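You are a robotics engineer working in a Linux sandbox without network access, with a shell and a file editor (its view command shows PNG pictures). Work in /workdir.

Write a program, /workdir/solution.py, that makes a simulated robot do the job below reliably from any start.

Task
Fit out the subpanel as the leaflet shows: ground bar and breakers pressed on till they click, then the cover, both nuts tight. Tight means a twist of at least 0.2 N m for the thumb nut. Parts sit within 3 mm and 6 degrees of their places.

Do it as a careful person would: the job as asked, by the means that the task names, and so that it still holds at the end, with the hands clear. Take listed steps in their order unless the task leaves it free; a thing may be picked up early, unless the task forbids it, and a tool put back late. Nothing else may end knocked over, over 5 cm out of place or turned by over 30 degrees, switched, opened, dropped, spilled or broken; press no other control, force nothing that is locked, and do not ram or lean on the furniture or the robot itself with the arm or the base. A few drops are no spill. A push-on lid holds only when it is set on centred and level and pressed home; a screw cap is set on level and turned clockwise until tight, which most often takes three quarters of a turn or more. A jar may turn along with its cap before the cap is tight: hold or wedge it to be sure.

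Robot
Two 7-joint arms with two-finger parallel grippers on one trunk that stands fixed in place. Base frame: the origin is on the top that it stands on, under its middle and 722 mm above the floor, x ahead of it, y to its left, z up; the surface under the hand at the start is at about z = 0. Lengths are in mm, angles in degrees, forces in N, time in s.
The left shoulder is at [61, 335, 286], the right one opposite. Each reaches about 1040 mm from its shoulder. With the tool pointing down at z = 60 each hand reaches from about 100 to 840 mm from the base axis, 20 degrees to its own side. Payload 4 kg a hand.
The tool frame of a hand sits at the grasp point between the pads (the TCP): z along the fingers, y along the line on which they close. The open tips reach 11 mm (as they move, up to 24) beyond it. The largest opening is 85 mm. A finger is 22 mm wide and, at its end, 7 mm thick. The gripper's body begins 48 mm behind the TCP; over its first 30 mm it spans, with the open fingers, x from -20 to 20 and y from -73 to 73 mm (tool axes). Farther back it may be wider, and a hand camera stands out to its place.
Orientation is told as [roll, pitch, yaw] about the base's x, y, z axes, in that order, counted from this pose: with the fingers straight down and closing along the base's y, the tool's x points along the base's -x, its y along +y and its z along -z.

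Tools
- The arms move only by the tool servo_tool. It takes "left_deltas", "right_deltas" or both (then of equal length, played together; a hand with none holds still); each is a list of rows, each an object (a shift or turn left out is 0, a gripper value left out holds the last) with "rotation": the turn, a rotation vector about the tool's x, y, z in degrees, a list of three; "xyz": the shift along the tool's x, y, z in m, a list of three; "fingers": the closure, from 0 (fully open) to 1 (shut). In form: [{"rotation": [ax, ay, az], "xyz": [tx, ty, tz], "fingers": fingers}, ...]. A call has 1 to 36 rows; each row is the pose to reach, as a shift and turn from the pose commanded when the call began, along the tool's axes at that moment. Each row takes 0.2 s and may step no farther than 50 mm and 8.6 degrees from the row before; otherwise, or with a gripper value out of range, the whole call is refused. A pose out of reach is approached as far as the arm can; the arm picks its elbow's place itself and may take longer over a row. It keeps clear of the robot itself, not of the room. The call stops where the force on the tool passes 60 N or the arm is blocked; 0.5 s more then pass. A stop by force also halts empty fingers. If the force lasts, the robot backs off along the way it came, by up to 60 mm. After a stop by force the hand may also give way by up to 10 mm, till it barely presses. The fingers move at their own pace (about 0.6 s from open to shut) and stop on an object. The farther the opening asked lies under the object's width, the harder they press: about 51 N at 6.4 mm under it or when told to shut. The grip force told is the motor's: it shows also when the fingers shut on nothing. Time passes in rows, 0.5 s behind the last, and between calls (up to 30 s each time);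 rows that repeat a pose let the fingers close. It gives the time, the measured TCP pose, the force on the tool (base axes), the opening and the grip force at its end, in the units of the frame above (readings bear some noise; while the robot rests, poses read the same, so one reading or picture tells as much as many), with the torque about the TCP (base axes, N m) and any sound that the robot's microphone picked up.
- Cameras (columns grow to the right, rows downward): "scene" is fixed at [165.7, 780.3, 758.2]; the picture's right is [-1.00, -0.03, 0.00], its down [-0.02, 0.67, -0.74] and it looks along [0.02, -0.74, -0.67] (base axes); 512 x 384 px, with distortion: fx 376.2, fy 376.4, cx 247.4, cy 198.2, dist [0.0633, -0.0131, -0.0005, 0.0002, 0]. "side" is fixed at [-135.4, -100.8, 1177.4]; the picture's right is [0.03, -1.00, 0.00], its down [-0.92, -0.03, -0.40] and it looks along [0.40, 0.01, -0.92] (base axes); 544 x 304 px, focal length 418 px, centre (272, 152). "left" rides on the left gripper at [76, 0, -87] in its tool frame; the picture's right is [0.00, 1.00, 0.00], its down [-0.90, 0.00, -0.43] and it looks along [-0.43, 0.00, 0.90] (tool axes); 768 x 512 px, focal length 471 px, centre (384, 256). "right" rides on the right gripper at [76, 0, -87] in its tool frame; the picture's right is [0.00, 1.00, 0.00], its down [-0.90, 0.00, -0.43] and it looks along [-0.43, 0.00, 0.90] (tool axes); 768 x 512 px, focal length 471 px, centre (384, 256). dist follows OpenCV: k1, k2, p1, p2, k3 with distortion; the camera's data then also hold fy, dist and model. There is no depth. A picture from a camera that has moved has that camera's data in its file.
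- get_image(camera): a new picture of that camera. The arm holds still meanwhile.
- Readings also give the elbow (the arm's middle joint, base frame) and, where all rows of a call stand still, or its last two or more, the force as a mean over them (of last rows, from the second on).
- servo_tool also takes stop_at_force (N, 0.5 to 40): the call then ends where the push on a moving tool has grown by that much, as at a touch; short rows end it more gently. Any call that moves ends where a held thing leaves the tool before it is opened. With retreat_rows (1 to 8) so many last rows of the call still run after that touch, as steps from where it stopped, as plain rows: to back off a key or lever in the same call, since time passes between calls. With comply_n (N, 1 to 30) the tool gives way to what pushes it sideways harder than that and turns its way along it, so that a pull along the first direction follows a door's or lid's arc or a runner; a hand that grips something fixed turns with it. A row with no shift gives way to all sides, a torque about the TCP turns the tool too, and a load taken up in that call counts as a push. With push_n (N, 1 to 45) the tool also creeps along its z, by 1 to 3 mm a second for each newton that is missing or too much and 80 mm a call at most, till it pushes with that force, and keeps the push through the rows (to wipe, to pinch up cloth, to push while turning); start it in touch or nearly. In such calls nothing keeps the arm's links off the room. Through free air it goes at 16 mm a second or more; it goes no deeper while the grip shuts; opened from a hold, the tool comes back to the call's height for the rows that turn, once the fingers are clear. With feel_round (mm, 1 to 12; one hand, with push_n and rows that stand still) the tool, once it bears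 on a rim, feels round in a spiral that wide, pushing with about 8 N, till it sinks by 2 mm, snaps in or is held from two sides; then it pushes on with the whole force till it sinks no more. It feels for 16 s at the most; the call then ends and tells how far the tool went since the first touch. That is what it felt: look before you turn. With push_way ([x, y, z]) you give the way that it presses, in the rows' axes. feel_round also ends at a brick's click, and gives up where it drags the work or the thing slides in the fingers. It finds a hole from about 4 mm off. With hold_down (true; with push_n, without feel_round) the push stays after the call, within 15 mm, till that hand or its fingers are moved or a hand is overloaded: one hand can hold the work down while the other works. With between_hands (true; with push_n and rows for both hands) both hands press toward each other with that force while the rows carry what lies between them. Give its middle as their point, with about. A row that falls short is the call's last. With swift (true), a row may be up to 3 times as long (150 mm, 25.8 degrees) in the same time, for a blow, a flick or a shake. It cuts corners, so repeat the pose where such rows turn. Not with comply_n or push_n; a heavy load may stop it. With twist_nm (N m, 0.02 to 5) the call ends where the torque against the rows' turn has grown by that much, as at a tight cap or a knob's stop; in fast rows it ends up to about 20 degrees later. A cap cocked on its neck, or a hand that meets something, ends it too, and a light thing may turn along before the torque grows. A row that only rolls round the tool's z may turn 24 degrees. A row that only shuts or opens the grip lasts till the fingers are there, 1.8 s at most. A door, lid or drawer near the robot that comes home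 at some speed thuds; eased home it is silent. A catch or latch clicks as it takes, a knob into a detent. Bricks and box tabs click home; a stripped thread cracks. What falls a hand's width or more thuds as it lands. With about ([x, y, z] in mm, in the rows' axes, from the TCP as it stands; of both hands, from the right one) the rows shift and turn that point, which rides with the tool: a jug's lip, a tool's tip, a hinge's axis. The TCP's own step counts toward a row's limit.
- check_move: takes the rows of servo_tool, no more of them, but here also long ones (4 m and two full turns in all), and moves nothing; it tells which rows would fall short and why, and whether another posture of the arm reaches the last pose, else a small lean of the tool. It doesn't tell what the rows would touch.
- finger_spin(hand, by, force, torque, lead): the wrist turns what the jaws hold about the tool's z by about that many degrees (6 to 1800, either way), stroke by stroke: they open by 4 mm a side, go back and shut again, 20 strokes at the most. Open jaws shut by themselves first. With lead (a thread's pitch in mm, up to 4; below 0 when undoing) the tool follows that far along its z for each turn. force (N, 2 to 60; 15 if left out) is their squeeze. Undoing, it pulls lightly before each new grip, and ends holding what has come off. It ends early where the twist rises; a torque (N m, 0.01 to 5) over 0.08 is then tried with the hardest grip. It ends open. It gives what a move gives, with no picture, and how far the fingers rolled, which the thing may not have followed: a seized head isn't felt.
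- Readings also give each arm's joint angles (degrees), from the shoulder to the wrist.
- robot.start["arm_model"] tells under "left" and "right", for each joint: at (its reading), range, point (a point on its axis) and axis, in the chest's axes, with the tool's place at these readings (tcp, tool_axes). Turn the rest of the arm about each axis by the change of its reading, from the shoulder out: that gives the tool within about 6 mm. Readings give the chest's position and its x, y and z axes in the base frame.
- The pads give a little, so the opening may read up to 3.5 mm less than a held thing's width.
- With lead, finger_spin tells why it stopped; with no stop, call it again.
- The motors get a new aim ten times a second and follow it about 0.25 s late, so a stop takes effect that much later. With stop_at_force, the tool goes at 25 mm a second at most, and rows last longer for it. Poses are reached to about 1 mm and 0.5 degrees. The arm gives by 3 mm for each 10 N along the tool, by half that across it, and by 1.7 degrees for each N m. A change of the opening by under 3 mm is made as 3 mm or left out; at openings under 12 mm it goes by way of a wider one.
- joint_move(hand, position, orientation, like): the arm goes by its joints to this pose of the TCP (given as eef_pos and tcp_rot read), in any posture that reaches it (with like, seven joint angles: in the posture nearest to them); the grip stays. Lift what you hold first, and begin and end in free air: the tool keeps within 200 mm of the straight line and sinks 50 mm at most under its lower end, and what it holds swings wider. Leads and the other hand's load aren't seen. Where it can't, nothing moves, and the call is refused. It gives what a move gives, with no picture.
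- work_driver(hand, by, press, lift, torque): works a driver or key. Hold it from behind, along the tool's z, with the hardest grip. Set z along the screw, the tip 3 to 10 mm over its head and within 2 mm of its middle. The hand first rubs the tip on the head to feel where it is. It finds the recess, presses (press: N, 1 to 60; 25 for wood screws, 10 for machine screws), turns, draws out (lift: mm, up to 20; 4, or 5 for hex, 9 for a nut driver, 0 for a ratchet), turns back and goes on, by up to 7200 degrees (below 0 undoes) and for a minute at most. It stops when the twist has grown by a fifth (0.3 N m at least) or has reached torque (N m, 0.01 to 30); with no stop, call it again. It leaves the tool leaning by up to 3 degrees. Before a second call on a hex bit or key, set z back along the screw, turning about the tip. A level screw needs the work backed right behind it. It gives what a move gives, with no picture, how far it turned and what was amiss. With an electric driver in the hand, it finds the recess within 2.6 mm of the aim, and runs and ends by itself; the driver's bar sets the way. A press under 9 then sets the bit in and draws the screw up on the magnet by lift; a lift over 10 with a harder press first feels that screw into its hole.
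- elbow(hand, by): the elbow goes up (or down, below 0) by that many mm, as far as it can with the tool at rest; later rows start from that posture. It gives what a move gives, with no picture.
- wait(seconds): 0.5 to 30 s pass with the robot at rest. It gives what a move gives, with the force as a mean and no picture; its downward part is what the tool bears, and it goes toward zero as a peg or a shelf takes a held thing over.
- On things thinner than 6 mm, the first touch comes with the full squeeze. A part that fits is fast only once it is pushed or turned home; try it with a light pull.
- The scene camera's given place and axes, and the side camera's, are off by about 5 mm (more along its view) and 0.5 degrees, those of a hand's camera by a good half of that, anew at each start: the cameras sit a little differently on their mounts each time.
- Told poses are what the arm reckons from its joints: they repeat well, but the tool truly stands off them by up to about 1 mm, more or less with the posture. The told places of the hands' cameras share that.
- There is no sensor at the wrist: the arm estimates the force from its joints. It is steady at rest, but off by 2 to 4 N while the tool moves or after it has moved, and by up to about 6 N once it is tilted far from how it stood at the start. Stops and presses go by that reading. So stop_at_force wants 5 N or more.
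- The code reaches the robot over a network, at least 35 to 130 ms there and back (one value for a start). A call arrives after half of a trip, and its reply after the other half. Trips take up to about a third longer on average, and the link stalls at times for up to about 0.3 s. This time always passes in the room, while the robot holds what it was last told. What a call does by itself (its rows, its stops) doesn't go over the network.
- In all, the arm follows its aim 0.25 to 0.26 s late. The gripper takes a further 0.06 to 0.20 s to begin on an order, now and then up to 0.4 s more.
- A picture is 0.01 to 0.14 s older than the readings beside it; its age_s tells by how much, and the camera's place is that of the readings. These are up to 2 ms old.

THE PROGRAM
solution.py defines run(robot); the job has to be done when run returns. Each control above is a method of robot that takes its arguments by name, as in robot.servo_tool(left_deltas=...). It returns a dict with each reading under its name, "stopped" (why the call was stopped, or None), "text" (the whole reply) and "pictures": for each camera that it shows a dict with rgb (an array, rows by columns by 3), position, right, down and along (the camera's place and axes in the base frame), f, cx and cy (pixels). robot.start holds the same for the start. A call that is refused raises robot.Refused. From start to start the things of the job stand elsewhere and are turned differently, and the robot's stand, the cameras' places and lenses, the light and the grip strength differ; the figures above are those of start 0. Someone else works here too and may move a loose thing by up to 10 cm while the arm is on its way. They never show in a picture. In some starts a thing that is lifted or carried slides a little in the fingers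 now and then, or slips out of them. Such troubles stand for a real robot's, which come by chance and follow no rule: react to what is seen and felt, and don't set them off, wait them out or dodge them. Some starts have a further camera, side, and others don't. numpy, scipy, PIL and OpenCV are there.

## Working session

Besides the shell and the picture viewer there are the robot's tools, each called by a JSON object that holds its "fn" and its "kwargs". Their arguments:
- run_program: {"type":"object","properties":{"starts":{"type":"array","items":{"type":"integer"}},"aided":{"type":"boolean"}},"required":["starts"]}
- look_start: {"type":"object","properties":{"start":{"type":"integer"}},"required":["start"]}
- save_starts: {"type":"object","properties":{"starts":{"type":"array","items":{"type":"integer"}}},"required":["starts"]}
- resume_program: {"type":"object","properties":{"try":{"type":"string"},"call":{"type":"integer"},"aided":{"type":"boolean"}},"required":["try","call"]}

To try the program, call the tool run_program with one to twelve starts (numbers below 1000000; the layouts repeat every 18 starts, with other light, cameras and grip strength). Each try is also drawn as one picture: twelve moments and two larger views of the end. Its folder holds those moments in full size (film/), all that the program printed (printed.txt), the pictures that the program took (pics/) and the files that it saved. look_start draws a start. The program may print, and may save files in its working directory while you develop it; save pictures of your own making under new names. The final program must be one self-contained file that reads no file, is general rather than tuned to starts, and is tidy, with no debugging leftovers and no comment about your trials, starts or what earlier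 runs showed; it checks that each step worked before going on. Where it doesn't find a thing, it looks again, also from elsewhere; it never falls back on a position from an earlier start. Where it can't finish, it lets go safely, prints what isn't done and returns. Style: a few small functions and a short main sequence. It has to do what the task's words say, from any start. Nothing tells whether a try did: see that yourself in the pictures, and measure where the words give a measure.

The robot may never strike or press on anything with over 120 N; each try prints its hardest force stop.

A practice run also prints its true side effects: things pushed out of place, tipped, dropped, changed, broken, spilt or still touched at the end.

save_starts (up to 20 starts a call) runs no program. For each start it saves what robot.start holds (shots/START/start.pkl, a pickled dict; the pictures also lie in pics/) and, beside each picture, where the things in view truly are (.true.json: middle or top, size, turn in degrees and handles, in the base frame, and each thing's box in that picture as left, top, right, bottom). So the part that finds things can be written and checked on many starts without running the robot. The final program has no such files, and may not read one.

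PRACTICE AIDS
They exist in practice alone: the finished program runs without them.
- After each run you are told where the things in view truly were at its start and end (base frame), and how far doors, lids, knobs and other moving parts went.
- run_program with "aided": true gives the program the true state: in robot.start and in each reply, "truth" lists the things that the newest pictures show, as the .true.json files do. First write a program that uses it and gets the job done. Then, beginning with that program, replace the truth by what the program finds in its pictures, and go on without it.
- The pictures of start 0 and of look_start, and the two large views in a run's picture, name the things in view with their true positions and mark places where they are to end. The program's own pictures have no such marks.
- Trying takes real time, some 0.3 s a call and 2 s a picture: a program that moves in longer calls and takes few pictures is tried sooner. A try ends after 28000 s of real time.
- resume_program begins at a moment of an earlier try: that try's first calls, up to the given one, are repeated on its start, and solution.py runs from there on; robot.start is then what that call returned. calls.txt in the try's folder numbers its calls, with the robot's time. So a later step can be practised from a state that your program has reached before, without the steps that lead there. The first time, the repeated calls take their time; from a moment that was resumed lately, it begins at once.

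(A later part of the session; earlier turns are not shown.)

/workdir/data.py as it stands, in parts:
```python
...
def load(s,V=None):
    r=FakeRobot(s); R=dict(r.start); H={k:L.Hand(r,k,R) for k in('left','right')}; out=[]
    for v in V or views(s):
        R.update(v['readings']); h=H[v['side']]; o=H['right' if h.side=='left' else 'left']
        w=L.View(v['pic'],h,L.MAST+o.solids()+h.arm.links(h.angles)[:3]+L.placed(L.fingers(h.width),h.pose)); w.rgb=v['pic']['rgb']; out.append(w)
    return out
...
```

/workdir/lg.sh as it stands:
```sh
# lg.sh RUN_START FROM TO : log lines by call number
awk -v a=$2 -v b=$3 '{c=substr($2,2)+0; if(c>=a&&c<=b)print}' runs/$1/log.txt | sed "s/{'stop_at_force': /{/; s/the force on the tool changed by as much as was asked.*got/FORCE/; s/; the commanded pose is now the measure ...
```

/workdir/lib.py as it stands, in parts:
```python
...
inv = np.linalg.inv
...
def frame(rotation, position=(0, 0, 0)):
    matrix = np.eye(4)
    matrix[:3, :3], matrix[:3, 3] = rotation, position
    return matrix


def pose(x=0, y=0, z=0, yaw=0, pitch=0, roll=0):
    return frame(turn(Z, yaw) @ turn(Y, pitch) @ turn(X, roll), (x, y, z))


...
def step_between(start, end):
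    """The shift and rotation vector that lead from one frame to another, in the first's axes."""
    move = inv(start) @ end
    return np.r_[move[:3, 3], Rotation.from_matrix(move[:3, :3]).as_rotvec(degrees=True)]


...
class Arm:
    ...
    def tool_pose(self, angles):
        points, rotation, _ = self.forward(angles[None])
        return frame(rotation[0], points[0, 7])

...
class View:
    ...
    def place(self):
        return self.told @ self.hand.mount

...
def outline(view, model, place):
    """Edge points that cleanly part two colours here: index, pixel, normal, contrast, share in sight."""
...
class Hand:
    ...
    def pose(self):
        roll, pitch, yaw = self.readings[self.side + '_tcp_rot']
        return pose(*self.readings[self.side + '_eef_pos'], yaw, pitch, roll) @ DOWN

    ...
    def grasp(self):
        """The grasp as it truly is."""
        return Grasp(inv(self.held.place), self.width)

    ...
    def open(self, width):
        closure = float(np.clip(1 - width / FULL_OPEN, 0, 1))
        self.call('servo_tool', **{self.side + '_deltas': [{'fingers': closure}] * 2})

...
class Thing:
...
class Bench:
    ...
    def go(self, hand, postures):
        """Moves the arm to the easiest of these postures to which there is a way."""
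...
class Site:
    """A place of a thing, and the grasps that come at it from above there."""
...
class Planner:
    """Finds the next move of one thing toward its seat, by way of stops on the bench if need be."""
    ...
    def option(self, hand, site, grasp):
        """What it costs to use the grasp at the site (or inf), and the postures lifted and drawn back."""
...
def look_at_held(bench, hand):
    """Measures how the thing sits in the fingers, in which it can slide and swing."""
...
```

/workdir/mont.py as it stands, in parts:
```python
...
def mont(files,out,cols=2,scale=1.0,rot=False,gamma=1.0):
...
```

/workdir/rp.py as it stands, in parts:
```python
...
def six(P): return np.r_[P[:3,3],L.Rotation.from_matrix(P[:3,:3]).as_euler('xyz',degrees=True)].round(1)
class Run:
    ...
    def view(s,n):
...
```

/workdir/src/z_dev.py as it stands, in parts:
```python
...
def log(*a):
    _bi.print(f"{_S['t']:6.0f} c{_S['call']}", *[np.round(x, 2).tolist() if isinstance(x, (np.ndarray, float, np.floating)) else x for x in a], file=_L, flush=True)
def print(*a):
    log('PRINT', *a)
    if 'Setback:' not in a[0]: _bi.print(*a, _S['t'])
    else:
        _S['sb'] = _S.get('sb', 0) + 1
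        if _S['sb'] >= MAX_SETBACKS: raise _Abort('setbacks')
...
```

```bash
cd /workdir && grep PLAN runs/013_start3/log.txt | tail -12 | head -3 | cut -c1-170; cat >> rp.py <<'E'
def with_room(r):
    _,_,r.bench.top,r.bench.walls,r.bench.rest,_=pickle.load(open(f'/workdir/sv/sv{r.start%18}.pkl','rb')); return r
def P6(x): return L.frame(L.Rotation.from_euler('xyz',x[3:],degrees=True).as_matrix(),x[:3])
E
cat > t11.py <<'E'
from rp import *
import sys
def show(run,n):
    r=with_room(Run(run)); v=r.view(n); b=r.bench; h=v.hand
    txt=open(r.dir+'/log.txt').read(); i=txt.index(f' pic {n} '); plan=[l for l in txt[:i].split('\n') if 'PLAN' in l][-1]
    end=P6(eval(plan.split('->')[1].replace('SEAT','').split('cpu')[0]))
    pl=L.Planner(b,L.Thing(h.held.kind,h.pose@h.held.place),[]); c,post,_=pl.option(h,L.Site(h.held.kind,end,[]),h.grasp())
    print(run,n,'now',h.angles,c)
    def travel(stops):
        for a,e in zip(stops,stops[1:]):
            for q in np.linspace(a,e,int(np.abs(e-a).max()/55)+2)[1:]: print('    ',q.round(),six(h.arm.tool_pose(q)@L.DOWN))
    h.travel=travel; b.go(h,post)
show('013_start3',46); show('013_start3',48); show('013_start0',20); show('013_start0',23); show('013_start28',20); show('013_start28',74)
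E
python -W ignore t11.py
```

```text
   180 c85 PLAN ground bar right w32 lean 30/60 cost 398 [225.2, 21.3, 7.6, 90.0, 0.0, 76.8] ->  [404.2, 240.0, 60.0, 180.0, -90.0, 0.0] cpu 5
   255 c110 PLAN ground bar left w12 lean 30/60 cost 177 [404.2, 240.0, 60.0, 180.0, -90.0, 0.0] ->  [660.0, 270.0, 0.0, 0.0, 0.0, 180.0] cpu 1
   313 c138 PLAN ground bar left w12 lean 0/0 cost 35 [660.0, 270.0, 0.0, 0.0, 0.0, 180.0] -> SEAT [350.3, -279.9, 2.1, -0.0, -0.0, 90.0] cpu 0
013_start3 46 now [  9.2  39.8  -7.4 108.   85.1 -25.2 -47.8] 69.00302819054508
     [ 15.  37.  -5.  97.  61.  15. -27.] [709.8 179.2 161.6 -30.3  26.  126. ]
     [20. 35. -2. 86. 38. 56. -5.] [629.3 263.1 202.6 -30.4   0.6 142.4]
     [26. 32.  0. 76. 14. 96. 16.] [451.8 222.  272.1  -7.2 -26.9 139. ]
     [26. 51.  0. 75. 14. 96. 16.] [428.2 232.8 140.6   0.2 -45.  134.7]
013_start3 48 now [ 46.2  45.6   0.8 117.2 150.6 -75.1  -8.9] 35.38100872612614
     [ 36.  29.  19. 108. 143. -77. -21.] [288.   72.1 189.1  -6.6  37.1  20.7]
     [ 29.  17.  15. 104.  88. -22. -18.] [651.6  44.3 377.4 -57.9  24.   66.5]
     [ 22.   6.  11. 100.  34.  32. -16.] [629.8 303.8 418.  -30.7  40.8 150.3]
     [ 15.  -5.   7.  96. -21.  87. -14.] [ 330.   176.4  414.7   21.3   -2.9 -175.3]
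     [ -4.  19.  -2.  90. -21.  70. -29.] [ 506.6  243.1  292.3   17.9  -10.7 -142.4]
     [ -2.  36.   1.  97. -21.  72. -30.] [ 426.   245.8  145.8    0.1  -29.9 -135.2]
013_start0 20 now [ -0.9  32.8  -4.4 123.7 -91.5  36.1 -34.5] 124.06361473635953
     [ 12.  22. -14. 121. -84.  -3.   4.] [ 544.6  112.   185.7   37.7    3.6 -121. ]
     [ 25.  11. -23. 119. -76. -42.  42.] [ 564.9   82.   385.8   31.1   63.3 -151.1]
     [ 25.  23. -31. 133. -77. -42.  43.] [460.8  91.8 184.5   0.2  45.2 174.2]
013_start0 23 now [ 61.6  20.8  10.7 131.2 -85.8 -30.3  41.4] 68.10121292632526
     [ 62.  15.   9. 124. -86. -30.  41.] [ 487.9   27.   268.1   17.1   50.7 -169.2]
     [ 43.  27.   6. 107. -69.   9.  14.] [ 529.4  -87.6  212.4   38.2   20.5 -160.9]
     [ 25.  40.   3.  90. -51.  48. -13.] [ 527.   -56.9  159.7   33.5  -15.1 -159.7]
     [  7.  52.   0.  72. -34.  88. -40.] [ 492.3  102.8  145.2   -0.1  -45.  -134.8]
013_start28 20 now [ 76.5  40.9   1.4 100.8 -56.9  59.  -45.9] 117.2035139526684
     [ 82.  12.   9. 109. -64.  58. -44.] [ -42.9  161.9  345.5  -32.   -43.6 -173.7]
     [ 73.  -1.   2.  96. -61.  67. -35.] [ -37.9  148.   529.4  -58.2  -23.8 -147. ]
     [ 24.  -4.   2.  94. -55.  68. -39.] [345.4  34.6 543.7 -55.6 -20.  161.9]
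     [ 41.  22. -13.  93. -58.  17.  10.] [409.9 264.1 383.6 -55.6  23.4 178.9]
     [ 59.  49. -29.  93. -62. -35.  58.] [ 316.5  371.2  172.2   -6.1   54.3 -130.9]
     [ 54.  47. -21.  92. -85. -27.  78.] [ 413.7  294.2  139.7   -0.1   44.8 -135. ]
013_start28 74 now [-85.3  29.1   7.8 138.5 140.8 -56.8  -7.1] 104.72017557776341
     [-44.  -5.  19. 137. 151. -57.  10.] [256.3 421.5 218.2 -25.4   8.6  68. ]
     [-24. -12.   8. 125. 111. -67.  13.] [431.2 255.3 437.2 -64.1   2.6  48.4]
     [ -5. -19.  -3. 114.  72. -76.  15.] [ 332.2   49.6  739.3 -105.6   -5.9   20.4]
     [ 14. -26. -13. 102.  32. -85.  18.] [  37.3   77.2  974.9 -146.   -19.7   -9.6]
     [ 22. -12. -14. 104.  34. -45.  18.] [ 342.6  -59.1  848.5 -125.    22.4    9.5]
     [ 31.   3. -14. 105.  36.  -4.  18.] [ 489.5 -110.3  533.8  -72.2   35.3   53.3]
     [ 39.  17. -14. 106.  38.  37.  19.] [456.5  -8.  254.9 -31.1   4.3  81.2]
     [ 43.   8.  -8. 108.  40.  64.   7.] [429.3 157.7 310.6 -33.5  -8.6 107.4]
     [ 44.  29.  -5. 131.  35.  62.  13.] [269.9 320.  141.2  -0.1 -45.1  90.1]
```

```bash
cd /workdir && grep -v "joint\|  seen\|  pic\|servo" runs/013_start12/log.txt | sed -n 3,24p | sed 's/, / /g; s/  */ /g' | cut -c1-160; sh lg.sh 013_start19 180 212 130
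```

```text
 187 c89 PLAN ground bar left w32 lean 30/60 cost 442 [532.9 286.3 7.6 90.0 0.0 -135.9] -> [611.1 288.9 60.0 -135.0 90.0 0.0] cpu 2
 239 c100 HELD grou met 0.75 moved [0.1 0.2 -1.1 0.1 -0.1 -1.0]
 250 c106 HELD grou met 0.75 moved [1.7 -0.3 0.6 0.2 0.5 -0.2]
 261 c113 LOWER grou gap 0.1 off [-0.2 -0.1 -0.0 -0.3 -0.1 -0.4]
 266 c116 PLAN ground bar left w12 lean 30/60 cost 211 [611.1 288.9 60.0 -135.0 90.0 0.0] -> [630.0 450.0 0.0 0.0 0.0 45.0] cpu 1
 287 c127 HELD grou met 0.49 moved [5.2 0.1 -0.0 0.0 -11.0 -0.2]
 287 c127 PRINT Setback: the ground bar sits askew in the fingers.
 302 c131 LOWER grou gap 3.48 off [-3.6 -0.0 0.1 0.1 0.1 -0.2]
 310 c136 PLAN ground bar left w12 lean 30/60 cost 366 [506.4 239.6 60.0 0.3 90.0 0.0] -> [630.0 450.0 0.0 0.0 0.0 45.0] cpu 1
 329 c145 HELD grou met 0.55 moved [5.7 -0.2 -0.9 -0.1 -9.6 -0.6]
 329 c145 PRINT Setback: the ground bar sits askew in the fingers.
 340 c148 LOWER grou gap 3.6 off [-3.7 0.1 0.3 -0.0 0.1 -0.1]
 348 c153 PLAN ground bar left w12 lean 30/60 cost 484 [504.7 240.1 60.0 0.9 90.0 0.0] -> [630.0 450.0 0.0 0.0 0.0 45.0] cpu 1
 367 c162 HELD grou met 0.47 moved [-1.7 -0.2 6.3 0.4 -16.7 -0.3]
 367 c162 PRINT Setback: the ground bar sits askew in the fingers.
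 378 c165 LOWER grou gap 0.61 off [-0.6 0.1 0.2 0.1 0.0 -0.3]
 550 c241 PRINT Setback: no ground bar is to be seen.
 572 c252 PLAN ground bar left w12 lean 0/0 cost 34 [469.2 239.8 0.0 0.0 0.0 -0.8] -> SEAT [349.9 -80.4 2.3 0.1 -0.0 -90.0] cpu 0
 590 c261 HELD grou met 0.82 moved [1.2 -0.5 0.1 -1.0 -1.0 0.1]
 593 c263 HELD grou met 0.7 moved [-0.4 0.3 -0.2 0.1 0.3 -0.1]
 603 c268 LOWER grou gap 3.09 off [-0.7 0.1 3.1 -0.3 0.4 0.2]
 613 c276 PLAN 40 A breaker right w72 lean 30/60 cost 333 [381.8 339.6 24.7 11.1 -90.0 0.0] -> [510.0 390.0 0.0 0.0 0.0 -135.0] cpu 1
 390 c180 joint l [407.9 -88.9 355.1 17.5 -5.8 -121.2] F [-0.6 -0.9 -1.5] w 42.0 
 393 c181 joint l [288.5 -144.8 322.2 6.9 -13.6 -90.7] F [1.2 -0.7 -2.9] w 42.0 
 394 c182 joint l [273.5 -139.3 178.7 0.4 -0.5 -90.0] F [0.0 -1.0 -1.6] w 42.0 
 394 c183 pic 30 left
 394 c183 HELD 20 A met 0.76 moved [0.5 -0.2 0.1 -0.1 0.1 -0.4]
 395 c184 servo l [275.0 -139.1 178.9 -0.1 -0.5 -89.9] F [0.2 -0.5 -1.3] w 42.0 
 398 c185 servo l [275.3 -139.5 149.7 -0.1 -0.4 -89.9] F [-0.3 -0.6 0.5] w 42.0 {8} stopped in row 9 (left hand): FORCE 
 398 c185 LOWER 20 A gap 58.85 off [0.1 0.1 58.9 -0.2 -0.1 0.3]
 399 c186 servo l [275.2 -139.1 178.5 -0.1 -0.5 -89.9] F [0.1 -0.3 -2.8] w 42.0 
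 399 c187 pic 31 left
 399 c187 HELD 20 A met 0.78 moved [-0.1 0.2 0.1 0.0 0.1 0.0]
 400 c188 servo l [275.3 -139.1 178.4 -0.1 -0.5 -89.9] F [0.5 -0.3 -2.6] w 42.0 
 402 c189 servo l [275.0 -139.4 150.0 -0.1 -0.4 -89.9] F [-0.4 0.2 0.2] w 42.0 {8} stopped in row 9 (left hand): FORCE 
 402 c189 LOWER 20 A gap 59.08 off [-0.1 -0.0 59.1 -0.2 0.1 0.2]
 403 c190 servo l [274.6 -138.7 178.6 -0.1 -0.5 -89.9] F [-0.5 -0.4 -2.5] w 42.0 
 403 c191 pic 32 left
 403 c191 HELD 20 A met 0.77 moved [0.1 -0.1 0.3 0.0 0.1 0.1]
 404 c192 servo l [275.2 -140.6 178.4 -0.1 -0.4 -89.9] F [-0.6 -0.4 -1.7] w 42.0 
 406 c193 servo l [275.3 -140.3 149.7 -0.1 -0.4 -89.9] F [-0.2 0.1 0.6] w 42.0 {8} stopped in row 9 (left hand): FORCE 
 406 c193 LOWER 20 A gap 58.5 off [-0.6 0.2 58.5 -0.2 0.2 0.1]
 407 c194 servo l [275.1 -139.9 179.1 -0.1 -0.5 -89.9] F [-0.2 -0.4 -2.9] w 42.0 
 407 c195 pic 33 left
 407 c195 HELD 20 A met 0.78 moved [-0.3 0.0 -0.2 0.0 -0.0 -0.1]
 408 c196 servo l [275.1 -137.6 179.5 -0.1 -0.5 -89.9] F [0.2 -1.2 -2.3] w 42.0 
 411 c197 servo l [275.2 -138.2 149.8 -0.1 -0.4 -89.9] F [0.0 0.5 0.9] w 42.0 {8} stopped in row 10 (left hand): FORCE 
 411 c197 LOWER 20 A gap 58.81 off [0.1 0.1 58.8 -0.2 0.1 0.2]
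 412 c198 servo l [275.2 -137.7 178.8 -0.1 -0.5 -89.9] F [0.0 -0.5 -2.7] w 42.0 
 412 c199 pic 34 left
 412 c199 HELD 20 A met 0.76 moved [-0.0 -0.1 0.2 0.0 0.1 0.0]
 413 c200 servo l [275.8 -138.7 179.1 -0.1 -0.5 -89.9] F [0.0 -0.9 -2.4] w 42.0 
 415 c201 servo l [276.7 -139.0 149.6 -0.1 -0.4 -89.9] F [0.0 -0.3 0.4] w 42.0 {8} stopped in row 9 (left hand): FORCE 
 415 c201 LOWER 20 A gap 58.43 off [-0.5 0.2 58.4 -0.2 0.2 0.2]
 416 c202 servo l [276.4 -138.7 179.1 -0.1 -0.4 -89.9] F [-1.5 -1.2 -1.8] w 42.0 
 416 c203 pic 35 left
 416 c203 HELD 20 A met 0.78 moved [0.1 -0.0 0.2 -0.1 -0.1 0.1]
 417 c204 servo l [273.8 -139.3 179.6 -0.1 -0.4 -89.9] F [-0.8 -1.1 -1.5] w 42.0 
 420 c205 servo l [273.9 -138.7 149.8 -0.1 -0.4 -89.9] F [0.0 0.0 1.1] w 42.0 {8} stopped in row 9 (left hand): FORCE 
 420 c205 LOWER 20 A gap 58.47 off [-0.8 -0.1 58.5 -0.2 0.1 0.2]
 421 c206 servo l [274.2 -139.4 178.9 -0.1 -0.4 -89.9] F [-0.5 -0.7 -3.0] w 42.0 
 421 c206 PRINT Setback: the 20 A breaker does not go into its place.
 423 c207 joint l [292.1 -158.9 411.6 13.8 -23.8 -95.5] F [0.3 -0.9 -2.6] w 42.0 
 427 c208 joint l [344.3 -137.2 414.9 26.7 -5.0 -138.5] F [-0.9 -2.0 -1.0] w 42.0 
 430 c209 joint l [395.1 -109.2 419.7 21.1 16.5 -179.7] F [-0.7 -1.3 -3.0] w 42.0 
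 433 c210 joint l [442.1 -75.3 423.0 -0.7 26.0 131.9] F [-0.5 -1.7 -2.4] w 42.0 
 436 c211 joint l [486.4 -35.9 426.6 -20.6 15.5 84.3] F [-0.5 -1.1 -2.5] w 42.0 
 440 c212 joint l [526.0 7.9 430.8 -24.4 -5.0 42.9] F [-0.3 -0.6 -2.4] w 42.0 
```

```bash
cd /workdir && grep -B1 "HELD grou" runs/013_start12/log.txt | grep pic; cat > t12.py <<'E'
from rp import *
import sys,mont
ims=[]
for a in sys.argv[1:]:
    run,n=a.split(':'); r=Run(run); v=r.view(int(n)); h=v.hand; t=h.held; P0=h.pose@t.place
    r.bench.picture=lambda h:v; 
    try: L.look_at_held(r.bench,h)
    except L.Setback as e: print(e)
    P1=h.pose@t.place; print(a,L.step_between(np.eye(4),inv:=t.place@np.linalg.inv(np.linalg.inv(h.pose)@P0)))
    im=(255*(v.rgb[...,::-1]/255.)**.7).astype(np.uint8).copy()
    for P,c in ((P0,(255,0,255)),(P1,(0,255,255))):
        for p in L.outline(v,t.kind.model,P)[1]: cv2.circle(im,tuple(np.round(p).astype(int)),1,c,-1)
    ims.append(im[:,100:668])
mont.mont(ims,'v/m.png',3)
E
python -W ignore t12.py 013_start12:23 013_start12:26 013_start12:29 013_start0:20 013_start0:23 013_start12:20
```

```text
   239 c100   pic 20 left
   250 c106   pic 21 left
   287 c127   pic 23 left
   329 c145   pic 26 left
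   367 c162   pic 29 left
   590 c261   pic 56 left
   593 c263   pic 57 left
013_start12:23 [  5.23   0.07  -0.     0.01 -11.04  -0.25]
013_start12:26 [ 5.69 -0.18 -0.94 -0.13 -9.62 -0.57]
013_start12:29 [ -1.67  -0.2    6.34   0.45 -16.72  -0.32]
013_start0:20 [ 0.81 -0.55 -3.37 -3.07  0.35  2.88]
013_start0:23 [ 0.54  0.13  2.29 -0.08  2.01 -0.  ]
013_start12:20 [ 0.09  0.18 -1.11  0.1  -0.11 -1.  ]
```

View /workdir/v/m.png

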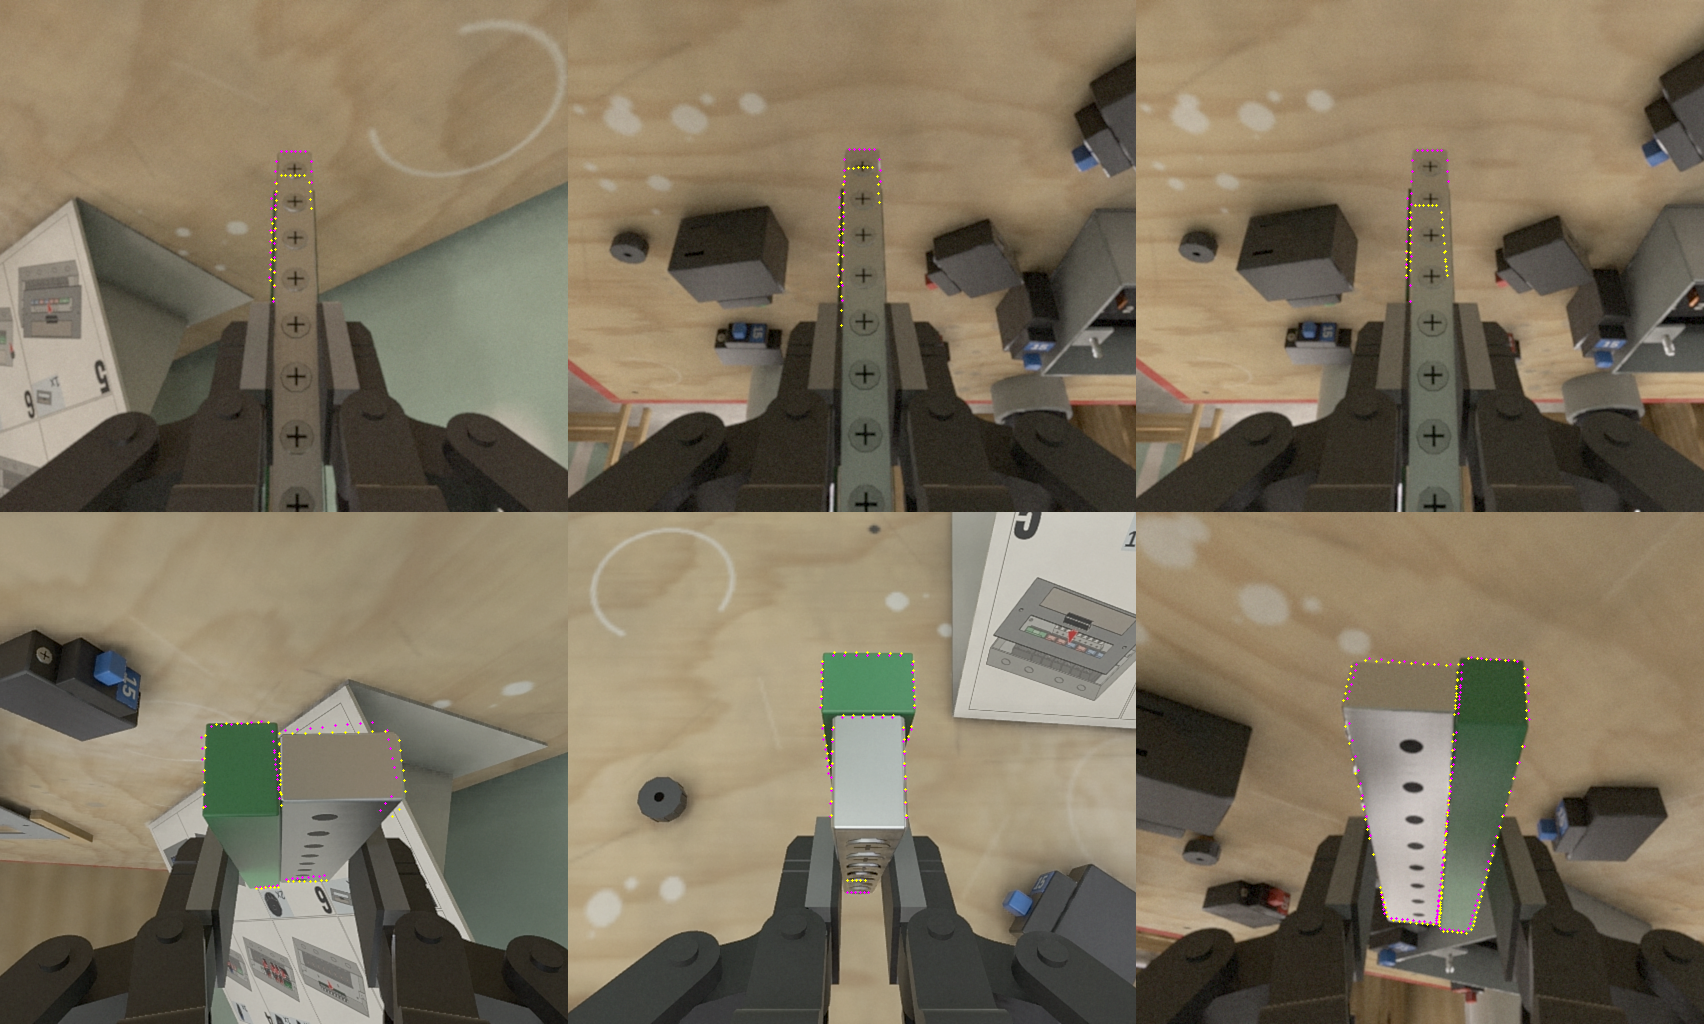

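```bash
cd /workdir && for s in 3 8 12 19 28 38 41 60; do grep "HELD" runs/013_start$s/log.txt | python -c "
import sys,numpy as np
n=0
for l in sys.stdin:
    n+=1; v=np.array(eval(l.split('moved')[1])); met=float(l.split('met')[1].split()[0])
    if abs(v).max()>1.6 or met<.6: print($s,' '.join(l.replace(',','').split()))
print($s,'total',n)"; done
```

```text
3 238 c100 HELD grou met 0.67 moved [0.6 -0.1 -1.7 -0.9 0.6 0.5]
3 297 c128 HELD grou met 0.74 moved [-1.0 -0.0 -5.0 0.2 -1.4 -0.2]
3 336 c149 HELD grou met 0.83 moved [1.9 -0.6 0.1 0.1 -1.1 -0.2]
3 391 c185 HELD 40 A met 0.54 moved [4.4 -2.2 7.3 -2.8 -15.6 -1.3]
3 402 c189 HELD 40 A met 0.59 moved [0.7 -0.5 -0.8 -0.7 0.5 -0.6]
3 513 c241 HELD 40 A met 0.86 moved [-1.7 -0.6 2.6 -0.4 0.4 -0.2]
3 604 c295 HELD 20 A met 0.85 moved [-2.1 -0.7 3.3 -0.4 0.4 -0.4]
3 total 19
8 246 c99 HELD grou met 0.79 moved [1.1 -0.5 -1.8 -1.0 -0.4 -1.7]
8 255 c104 HELD grou met 0.61 moved [-3.0 -0.4 -0.8 -0.6 3.5 0.1]
8 315 c131 HELD grou met 0.64 moved [-8.5 1.0 -2.8 0.6 2.7 0.2]
8 368 c155 HELD grou met 0.77 moved [-11.3 1.3 -0.2 0.6 -1.6 -0.3]
8 435 c192 HELD 40 A met 0.67 moved [0.9 0.2 3.1 0.3 3.0 -0.4]
8 478 c213 HELD 40 A met 0.88 moved [-1.3 0.3 2.6 -0.4 0.4 -0.2]
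8 686 c315 HELD 20 A met 0.92 moved [-2.5 0.1 2.8 -0.3 0.6 -0.1]
8 782 c366 HELD 20 A met 0.91 moved [-1.9 0.5 2.2 -0.5 0.6 -0.1]
8 786 c369 HELD 20 A met 0.75 moved [-0.9 -0.3 4.4 0.4 -0.8 0.8]
8 1053 c501 HELD 20 A met 0.85 moved [-2.0 0.7 2.5 0.3 0.6 0.6]
8 1064 c506 HELD 20 A met 0.78 moved [-0.9 0.1 5.1 -0.0 1.8 -0.6]
8 total 27
12 250 c106 HELD grou met 0.75 moved [1.7 -0.3 0.6 0.2 0.5 -0.2]
12 287 c127 HELD grou met 0.49 moved [5.2 0.1 -0.0 0.0 -11.0 -0.2]
12 329 c145 HELD grou met 0.55 moved [5.7 -0.2 -0.9 -0.1 -9.6 -0.6]
12 367 c162 HELD grou met 0.47 moved [-1.7 -0.2 6.3 0.4 -16.7 -0.3]
12 703 c314 HELD 40 A met 0.87 moved [-1.7 0.4 3.7 -0.2 0.2 0.1]
12 751 c343 HELD 20 A met 0.91 moved [-2.3 -0.3 3.3 -0.3 0.4 -0.2]
12 822 c381 HELD 20 A met 0.78 moved [-1.2 -1.0 1.7 -0.1 -0.4 0.7]
12 877 c406 HELD 20 A met 0.91 moved [-2.3 0.4 3.1 -0.2 0.3 -0.0]
12 960 c455 HELD 20 A met 0.63 moved [-2.1 -0.4 0.1 0.6 -0.7 0.8]
12 990 c470 HELD 20 A met 0.88 moved [-2.5 -0.6 3.3 -0.3 0.4 -0.2]
12 1078 c530 HELD 15 A met 0.89 moved [-2.7 0.5 3.8 0.4 0.5 0.2]
12 total 31
19 215 c93 HELD 40 A met 0.74 moved [-1.5 -0.7 2.4 0.0 -0.5 0.1]
19 265 c116 HELD 40 A met 0.87 moved [-1.0 -0.5 3.3 0.4 0.2 0.2]
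19 381 c177 HELD 20 A met 0.92 moved [-1.7 -0.0 2.8 0.3 0.5 0.0]
19 484 c231 HELD 20 A met 0.87 moved [-1.8 -1.1 2.3 -0.5 0.3 0.1]
19 548 c266 HELD 20 A met 0.72 moved [-1.4 0.0 2.7 0.3 0.3 -0.0]
19 598 c289 HELD 20 A met 0.7 moved [-0.6 -0.5 2.6 0.1 -0.3 0.5]
19 657 c318 HELD 20 A met 0.88 moved [-2.2 0.3 3.9 -0.3 0.2 -0.4]
19 764 c367 HELD 20 A met 0.84 moved [-0.8 -1.0 2.9 0.1 -0.6 0.0]
19 816 c394 HELD 20 A met 0.89 moved [-2.0 -0.4 4.0 -0.3 0.3 -0.2]
19 881 c432 HELD 15 A met 0.76 moved [2.1 0.8 0.4 0.1 0.1 -0.1]
19 922 c453 HELD 15 A met 0.86 moved [-1.4 -1.1 1.8 -0.4 0.3 -0.5]
19 928 c457 HELD 15 A met 0.74 moved [-1.5 0.6 2.1 0.0 0.8 0.7]
19 1002 c501 HELD 15 A met 0.86 moved [-2.8 0.3 3.2 0.3 0.6 0.2]
19 total 43
28 208 c91 HELD 40 A met 0.61 moved [-1.9 -0.9 1.2 0.7 0.4 0.9]
28 266 c117 HELD 40 A met 0.88 moved [-1.6 -0.1 2.8 0.3 0.4 0.2]
28 340 c157 HELD 20 A met 0.73 moved [-6.8 0.0 2.7 -0.2 0.4 0.0]
28 381 c176 HELD 20 A met 0.9 moved [-2.5 0.8 3.0 -0.4 0.7 0.1]
28 565 c264 HELD 20 A met 0.9 moved [-2.1 0.7 2.9 -0.3 0.7 0.1]
28 total 18
38 300 c131 HELD thum met 0.82 moved [0.6 -0.2 -1.5 -1.2 -2.8 2.4]
38 305 c134 HELD thum met 0.75 moved [0.1 0.4 -0.3 -0.6 0.8 2.9]
38 311 c139 HELD thum met 0.78 moved [0.2 0.3 0.2 0.0 -0.0 1.9]
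38 total 11
41 221 c93 HELD cove met 0.76 moved [0.4 -0.1 6.5 0.2 -0.0 -0.0]
41 250 c111 HELD thum met 0.66 moved [0.9 -0.1 -0.9 -1.0 -2.7 0.4]
41 255 c114 HELD thum met 0.62 moved [3.4 -0.6 -3.5 -0.9 -4.9 1.2]
41 265 c123 HELD thum met 0.62 moved [2.9 0.4 -2.7 0.9 -4.0 -0.8]
41 273 c131 HELD thum met 0.68 moved [-2.1 0.1 4.0 0.8 1.5 0.4]
41 279 c136 HELD thum met 0.74 moved [-0.9 0.3 1.7 1.0 -0.5 1.4]
41 364 c186 HELD thum met 0.82 moved [1.6 0.1 -1.5 0.3 -2.8 -2.3]
41 372 c191 HELD thum met 0.58 moved [11.9 -0.7 -16.8 -0.7 10.1 -1.1]
41 377 c195 HELD thum met 0.6 moved [0.4 -0.5 0.4 -0.4 2.1 1.5]
41 381 c199 HELD thum met 0.59 moved [0.7 -0.0 0.1 -0.4 0.7 0.1]
41 389 c207 HELD thum met 0.59 moved [0.7 -0.1 -0.5 -0.4 0.8 0.4]
41 total 18
60 296 c134 HELD 20 A met 0.89 moved [-2.1 0.3 2.9 0.5 0.6 0.0]
60 352 c165 HELD 20 A met 0.68 moved [-2.2 -0.8 0.6 0.1 0.0 0.0]
60 392 c184 HELD 20 A met 0.86 moved [-2.0 0.6 2.9 0.4 0.6 0.2]
60 497 c239 HELD 20 A met 0.88 moved [-2.2 0.6 2.6 0.4 0.4 -0.0]
60 624 c301 HELD 20 A met 0.62 moved [-1.0 0.2 2.2 1.9 -4.1 0.9]
60 631 c304 HELD 20 A met 0.53 moved [6.7 -2.6 -10.7 0.1 2.9 0.0]
60 total 20
```

```bash
cd /workdir && sh lg.sh 013_start38 92 200 140 | grep -v "joint\|pic" | head -90
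```

```text
 226 c92 servo r [336.1 -474.1 38.6 -1.7 2.3 -74.9] F [0.3 0.4 0.2] w 27.6 {10} 
 227 c93 servo r [336.0 -474.0 38.6 -1.7 2.3 -74.9] F [-0.1 0.2 0.8] w 12.1 
 230 c94 servo r [336.6 -474.7 142.9 -1.6 2.3 -74.9] F [0.6 0.3 -5.1] w 12.1 
 230 c95 HELD cove met 0.84 moved [-0.7 0.9 0.6 0.3 0.2 -0.0]
 236 c98 HELD cove met 0.75 moved [-0.2 0.2 -0.1 -0.1 -0.2 0.1]
 237 c99 servo r [261.5 -129.2 135.6 0.3 -0.1 -89.9] F [0.9 -1.3 -4.2] w 12.1 
 239 c100 servo r [261.8 -128.9 115.3 0.3 -0.2 -89.9] F [1.1 0.9 -2.8] w 12.1 {8} 
 240 c101 servo r [261.7 -128.9 115.6 0.3 -0.1 -89.9] F [1.1 0.8 -2.8] w 12.1 
 243 c102 servo r [261.2 -128.8 97.4 0.1 0.1 -89.9] F [0.9 -1.4 -1.7] w 12.1 {8} stopped in row 11 (right hand): FORCE 
 243 c102 LOWER cove gap 1.04 off [-0.1 -0.3 1.1 -0.2 0.1 0.1]
 244 c103 servo r [261.2 -128.8 97.5 0.1 0.1 -89.9] F [0.9 -1.0 -2.5] w 12.1 
 245 c104 servo r [261.2 -128.8 97.5 0.2 0.1 -89.9] F [0.9 -0.9 0.4] w 28.5 
 247 c105 servo r [261.0 -128.9 135.6 0.2 0.1 -89.9] F [0.6 -0.3 -1.5] w 28.5 
 247 c105 PLAN thumb nut right w26 lean 0/0 cost 103 [117.9 103.5 -0.0 0.0 0.0 -11.6] -> SEAT [250.9 -0.9 68.2 0.0 -0.1 -90.2] cpu 0
 248 c106 servo r [260.9 -128.8 134.6 0.2 0.1 -89.9] F [0.6 -1.0 -0.6] w 42.5 
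 255 c110 seen thum 0.79 d2.6; 15 A 0.53 d3.9;
 257 c111 servo r [116.3 104.8 134.0 0.2 0.0 20.0] F [2.0 -0.6 -0.3] w 42.5 
 262 c112 servo r [115.8 105.0 28.5 0.1 0.1 20.0] F [0.6 0.4 0.7] w 42.5 {10} 
 263 c113 servo r [115.9 105.0 28.5 0.1 0.1 20.0] F [0.6 0.5 0.8] w 0.0 
 265 c114 servo r [115.8 105.0 28.5 0.1 0.1 20.0] F [0.4 0.3 0.9] w 42.5 
 265 c114 PRINT Setback: the fingers missed the thumb nut.
 267 c115 servo r [116.0 104.7 127.5 0.2 0.0 20.0] F [1.7 0.8 -1.9] w 42.5 
 267 c115 PLAN thumb nut right w26 lean 0/0 cost 104 [115.9 105.1 -0.0 0.0 0.0 -9.9] -> SEAT [250.9 -0.9 68.2 0.0 -0.1 -90.2] cpu 0
 269 c116 servo r [116.0 104.7 127.5 0.1 0.1 20.0] F [1.7 0.7 -1.4] w 42.5 
 276 c120 seen 15 A 0.49 d3.0; NEW thum 0.81 [120. 47. 9.]; GONE thum [116. 105. 9.];
 276 c120 PRINT Setback: the thumb nut does not lie as expected.
 276 c120 PLAN thumb nut left w26 lean 0/0 cost 58 [453.4 65.4 -0.0 0.0 0.0 11.6] -> SEAT [250.9 -0.9 68.2 0.0 -0.1 -90.2] cpu 1
 284 c123 servo l [228.8 329.2 578.5 19.6 3.5 -99.9] F [0.0 1.7 -0.9] w 41.5 
 289 c126 seen 20 A 0.43 d0.5; thum 0.79 d1.7;
 291 c127 servo l [452.0 65.9 133.7 0.1 0.1 -78.9] F [-1.6 -0.1 0.3] w 41.5 
 296 c128 servo l [451.9 65.7 28.3 0.1 0.1 -78.9] F [-1.4 0.1 1.3] w 41.5 {10} 
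 298 c129 servo l [452.0 65.4 29.3 0.1 0.1 -78.9] F [-0.9 0.2 0.8] w 26.7 
 300 c130 servo l [451.9 65.3 134.3 0.1 0.1 -78.9] F [-0.4 0.5 0.3] w 26.4 
 300 c131 HELD thum met 0.82 moved [0.6 -0.2 -1.5 -1.2 -2.8 2.4]
 305 c134 HELD thum met 0.75 moved [0.1 0.4 -0.3 -0.6 0.8 2.9]
 306 c135 servo l [250.1 -1.7 132.4 -1.4 2.3 -174.7] F [0.0 1.0 -0.4] w 26.4 
 308 c136 servo l [250.4 -1.9 114.7 -1.4 2.3 -174.8] F [-1.1 1.9 0.5] w 26.4 {8} 
 310 c137 servo l [250.6 -1.7 110.8 -1.4 2.3 -174.8] F [-1.4 0.0 2.1] w 26.4 {8} stopped in row 5 (left hand): FORCE 
 310 c137 LOWER thum gap 14.98 off [-0.2 0.2 15.0 0.1 -0.1 -0.0]
 311 c138 servo l [250.2 -1.5 132.4 -1.4 2.3 -174.8] F [-1.1 -0.6 1.3] w 26.4 
 311 c139 HELD thum met 0.78 moved [0.2 0.3 0.2 0.0 -0.0 1.9]
 312 c140 servo l [250.4 -1.5 132.1 -1.4 2.3 -172.8] F [-1.1 0.8 1.1] w 26.4 
 314 c141 servo l [250.0 -1.9 114.8 -1.4 2.3 -172.9] F [-0.2 0.6 2.7] w 26.4 {8} 
 314 c142 servo l [250.1 -2.1 115.0 -1.4 2.3 -172.9] F [-0.1 0.5 2.9] w 26.4 
 315 c143 servo l [250.6 -1.0 114.9 -1.4 2.3 -172.9] F [-0.9 0.2 1.9] w 26.4 
 316 c144 servo l [250.1 -2.1 115.0 -1.4 2.3 -172.9] F [-1.6 0.7 1.6] w 26.4 
 317 c145 servo l [250.1 -1.9 114.9 -1.4 2.3 -172.9] F [-1.6 0.7 1.5] w 26.4 
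 319 c146 servo l [250.5 -1.2 110.7 -1.4 2.3 -172.9] F [-1.3 -0.8 2.4] w 26.4 {8} stopped in row 6 (left hand): FORCE 
 319 c146 LOWER thum gap 14.73 off [-0.4 0.3 14.7 -0.0 0.0 -0.1]
 320 c147 servo l [249.5 -1.0 132.6 -1.4 2.3 -172.9] F [-1.9 -0.7 -0.7] w 26.4 
 320 c148 HELD thum met 0.78 moved [-0.5 -0.2 0.3 0.2 -0.1 1.1]
 321 c149 servo l [250.5 -3.1 133.0 -1.4 2.3 -171.9] F [-1.8 1.6 2.2] w 26.4 
 322 c150 servo l [250.4 -3.2 115.4 -1.4 2.3 -171.9] F [-1.6 0.3 1.6] w 26.4 {8} 
 323 c151 servo l [250.4 -3.1 115.4 -1.4 2.3 -171.9] F [-1.5 0.4 1.6] w 26.4 
 324 c152 servo l [250.4 -3.1 115.4 -1.4 2.3 -171.9] F [-1.6 0.4 1.8] w 26.4 
 325 c153 servo l [251.9 -3.1 115.4 -1.4 2.3 -171.9] F [-1.5 -0.5 1.3] w 26.4 
 326 c154 servo l [250.2 -3.1 115.1 -1.4 2.3 -171.9] F [-1.3 0.4 2.2] w 26.4 
 328 c155 servo l [250.4 -3.5 110.7 -1.4 2.3 -171.9] F [-1.8 0.8 1.4] w 26.4 {8} stopped in row 6 (left hand): FORCE 
 328 c155 LOWER thum gap 14.44 off [0.4 -0.4 14.4 -0.1 0.3 -0.2]
 329 c156 servo l [249.9 -3.2 132.0 -1.2 2.4 -171.9] F [-1.0 0.3 1.7] w 26.4 
 329 c157 HELD thum met 0.8 moved [0.2 -0.0 -0.5 0.2 -0.2 0.8]
 330 c158 servo l [250.3 -0.6 132.1 -0.8 2.7 -170.8] F [-2.4 -1.3 -0.1] w 26.4 
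 331 c159 servo l [250.2 -0.9 114.6 -0.9 2.7 -170.9] F [-2.9 1.2 2.6] w 26.4 {8} 
 332 c160 servo l [250.2 -1.0 114.9 -0.9 2.7 -170.8] F [-2.9 1.2 2.5] w 26.4 
 333 c161 servo l [251.2 -0.1 114.7 -0.9 2.7 -170.8] F [-2.0 2.0 2.4] w 26.4 
 334 c162 servo l [250.3 -0.9 114.9 -0.9 2.7 -170.9] F [-0.5 2.0 1.7] w 26.4 
 336 c163 servo l [250.4 -1.2 110.7 -0.9 2.7 -170.9] F [-1.1 1.7 1.5] w 26.4 {8} stopped in row 5 (left hand): FORCE 
 336 c163 LOWER thum gap 14.92 off [0.6 -0.1 14.9 0.1 0.1 0.0]
 337 c164 servo l [250.2 -0.7 132.9 -0.9 2.7 -170.8] F [-0.5 0.4 -0.2] w 26.4 
 337 c165 HELD thum met 0.8 moved [0.0 0.2 0.1 -0.0 -0.1 0.7]
 338 c166 servo l [251.6 -1.6 132.8 -0.9 2.7 -170.3] F [-3.5 1.0 -0.7] w 26.4 
 339 c167 servo l [251.3 -1.9 114.8 -0.9 2.7 -170.4] F [-2.9 -0.6 0.9] w 26.4 {8} 
 340 c168 servo l [251.4 -2.1 115.1 -0.9 2.7 -170.3] F [-2.9 -0.7 1.0] w 26.4 
 341 c169 servo l [252.0 -1.2 115.0 -0.9 2.7 -170.3] F [-1.7 -0.2 1.8] w 26.4 
 342 c170 servo l [252.0 -1.3 115.0 -0.9 2.7 -170.3] F [-1.7 -0.2 1.7] w 26.4 
 343 c171 servo l [251.5 -2.3 115.1 -0.9 2.7 -170.4] F [-0.9 0.1 1.5] w 26.4 
 344 c172 servo l [251.5 -2.3 110.7 -0.9 2.7 -170.3] F [0.2 0.9 2.0] w 26.4 {8} stopped in row 5 (left hand): FORCE 
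 344 c172 LOWER thum gap 14.77 off [0.6 -0.2 14.8 0.0 0.1 -0.1]
 345 c173 servo l [251.4 -2.1 132.6 -0.8 2.7 -170.3] F [-0.2 0.6 -0.4] w 26.4 
 345 c174 HELD thum met 0.78 moved [0.1 0.2 0.2 0.1 -0.1 0.5]
 346 c175 servo l [249.0 -2.0 132.3 -0.8 2.7 -169.9] F [-1.4 0.2 1.2] w 26.4 
 348 c176 servo l [248.7 -1.5 114.7 -0.9 2.7 -169.8] F [-0.7 0.5 2.0] w 26.4 {8} 
 349 c177 servo l [248.8 -1.6 115.2 -0.8 2.7 -169.8] F [-0.9 0.5 2.1] w 26.4 
 350 c178 servo l [250.5 -1.5 115.1 -0.8 2.7 -169.8] F [-1.1 0.9 0.5] w 26.4 
 350 c179 servo l [248.5 -1.7 114.8 -0.9 2.7 -169.9] F [0.0 0.4 0.9] w 26.4 
 351 c180 servo l [248.6 -1.7 114.9 -0.8 2.7 -169.8] F [-0.1 0.4 1.0] w 26.4 
 354 c181 servo l [248.6 -1.6 102.5 -0.8 2.7 -169.8] F [-1.9 1.3 3.1] w 26.4 {8} stopped in row 9 (left hand): FORCE 
 354 c181 LOWER thum gap 6.37 off [0.1 -0.5 6.4 -0.0 0.1 -0.1]
 404 c182 finge l [250.0 -1.1 100.9 0.6 -2.6 10.2] F [0.7 0.8 0.8] w 39.1 ['fingers rolled: 720.0']
 463 c183 finge l [249.9 -1.3 99.7 0.2 -3.3 9.9] F [-0.4 2.0 1.6] w 39.1 ['fingers rolled: 720.0']
```

```bash
cd /workdir && sh lg.sh 013_start38 184 200 170 | grep -v "joint\|pic"; grep "LOWER [0-9]\|LOWER gro\|LOWER cov" runs/013_*/log.txt | awk '{print $4,$5,$6,$7,$8}' | awk '{k=$2; g=($3=="A")?$5:$4; a[k]=a[k]" "g} END{for(k in a)print k,a[k]}'; grep -h -B3 -A1 "snap" runs/013_start12/log.txt | sed 's/, / /g; s/  */ /g' | cut -c1-120 | head -24
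```

```text
 532 c184 finge l [249.9 -0.9 99.9 -2.4 -1.8 69.4] F [-0.5 -0.1 1.1] w 39.1 the twist at the wrist rose to the torque asked for ['fingers rolled: 684.0']
 534 c185 servo l [248.5 -1.2 133.6 -2.5 -1.7 69.4] F [-1.9 -0.7 -0.3] w 39.1 
 534 c185 PRINT Setback: the thumb nut did not come tight: the twist at the wrist rose to the torque asked for.
 534 c185 PLAN thumb nut left w26 lean 15/15 cost 264 [119.7 47.0 -0.0 0.0 0.0 -4.0] -> [240.0 120.0 0.0 0.0 0.0 0.0] cpu 2
 537 c186 servo l [248.5 -1.2 133.6 -2.4 -1.8 69.4] F [-1.9 -0.8 -0.3] w 41.9 
 542 c189 seen 15 A 0.45 d2.9; thum 0.84 d0.8;
 544 c190 servo l [142.3 42.8 141.2 0.1 -15.0 171.3] F [-0.8 1.2 1.5] w 41.9 
 549 c191 servo l [126.1 45.3 35.9 0.1 -15.1 171.4] F [-1.8 -0.4 3.3] w 41.9 {10} 
 550 c192 servo l [126.1 45.2 36.1 0.1 -15.0 171.3] F [-1.7 -0.5 3.4] w 26.7 
 553 c193 servo l [125.9 45.4 141.7 0.1 -15.0 171.4] F [-1.3 0.1 1.9] w 26.7 
 553 c194 HELD thum met 0.79 moved [-1.3 0.3 1.2 -0.7 -1.3 0.6]
 555 c196 HELD thum met 0.82 moved [-0.4 0.2 -0.1 0.2 0.2 0.5]
 556 c197 servo l [248.5 119.9 141.8 -0.7 -13.9 -178.9] F [-2.9 -0.4 1.6] w 26.7 
 560 c198 servo l [248.4 120.8 67.3 -0.7 -14.0 -178.9] F [-1.6 0.7 3.5] w 0.0 {8} stopped in row 20 (left hand): the held thing left the tool 
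 560 c198 PRINT Setback: the thumb nut slipped out.
 563 c199 servo l [248.0 120.4 131.1 -0.7 -13.9 -179.0] F [-1.5 -0.3 0.0] w 0.0 
cove  1.04 0.73
20  -1.79 -2.28 10.08 -2.31 1.13 9.07 9.38 10.23 -2.29 -1.09 58.85 59.08 58.5 58.81 58.43 58.47 -3.12 -1.99 -1.88 -1.32 -2.45 -0.33 -0.95 -2.41 -1.63 -2.27 -1.45 -1.69 -0.9 -0.06 0.95 8.46 -1.91 2.27 -2.13 1.3 58.97 58.94 59.07 59.19 59.09 58.88 -3.24 58.86 58.45 -2.3 9.54 -1.0 -2.32 -0.44 -2.72 -0.11 1.78 -1.19 -2.81
40  -2.85 -2.28 -2.26 -1.81 -1.08 -1.54 8.58 8.08 0.9 -1.45 -0.83 -1.68
grou  0.82 0.1 3.48 3.6 0.61 3.09 1.06 0.66 3.16 1.89 -2.05 2.15
15  58.15 58.27 58.27 59.06 -0.6 58.08 58.18 57.99 58.53 58.26 58.82 -2.56 58.61 58.96 58.99 59.21 59.23 58.46 -3.22
 605 c270 servo l [350.2 -78.9 52.2 -0.8 0.2 90.1] F [-2.0 5.2 11.1] w 12.0 
 606 c271 servo l [350.2 -78.9 52.1 -0.8 0.2 90.1] F [-2.8 6.2 14.8] w 12.0 
 607 c272 servo l [350.2 -78.9 52.0 -0.9 0.3 90.1] F [-3.7 7.6 18.5] w 12.0 
 608 c273 servo l [350.0 -78.5 51.2 -0.8 0.2 90.1] F [-5.8 9.2 22.9] w 12.0 ['heard: snap']
 609 c274 servo l [350.0 -78.5 51.2 -0.9 0.2 90.1] F [-2.2 3.5 1.9] w 12.0 
--
 725 c328 servo l [274.1 -4.8 88.6 -0.1 -0.5 90.3] F [-0.1 5.9 6.9] w 42.1 
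 726 c329 servo l [274.2 -4.8 88.4 -0.1 -0.6 90.3] F [-1.0 7.3 13.5] w 42.1 
 727 c330 servo l [274.3 -4.9 88.4 -0.1 -0.6 90.4] F [-1.5 8.1 18.1] w 42.1 
 728 c331 servo l [274.2 -3.6 87.6 -0.1 -0.4 90.4] F [-2.6 10.9 21.3] w 42.1 ['heard: snap']
 729 c332 servo l [274.2 -3.6 87.6 -0.1 -0.4 90.4] F [0.2 6.3 0.4] w 42.1 
--
 770 c353 servo l [274.0 -42.4 88.7 -0.4 -0.9 90.0] F [-1.1 7.0 13.3] w 42.1 
 771 c354 servo l [274.1 -42.4 88.6 -0.3 -0.9 90.0] F [-1.6 7.9 17.5] w 42.1 
 772 c355 servo l [274.1 -42.5 88.6 -0.3 -1.0 90.0] F [-2.2 8.9 21.7] w 42.1 
 772 c356 servo l [274.2 -40.9 87.5 -0.3 -0.5 90.1] F [-4.1 11.8 27.2] w 42.1 ['heard: snap']
 773 c357 servo l [274.1 -40.9 87.5 -0.3 -0.5 90.1] F [-1.0 5.6 3.0] w 42.1 
--
 912 c431 servo l [273.7 -68.9 88.8 -0.5 -0.9 91.0] F [-0.8 5.2 7.4] w 42.1 
 914 c432 servo l [273.7 -68.9 88.6 -0.5 -1.0 91.0] F [-1.5 6.6 13.3] w 42.1 
 914 c433 servo l [273.7 -69.0 88.5 -0.5 -1.1 91.0] F [-2.1 7.4 17.4] w 42.1 
 915 c434 servo l [274.1 -67.5 87.5 -0.3 -0.6 91.1] F [-2.1 11.6 20.9] w 42.1 ['heard: snap']
 916 c435 servo l [274.1 -67.5 87.6 -0.3 -0.6 91.1] F [0.3 6.8 3.5] w 42.1 
--
```

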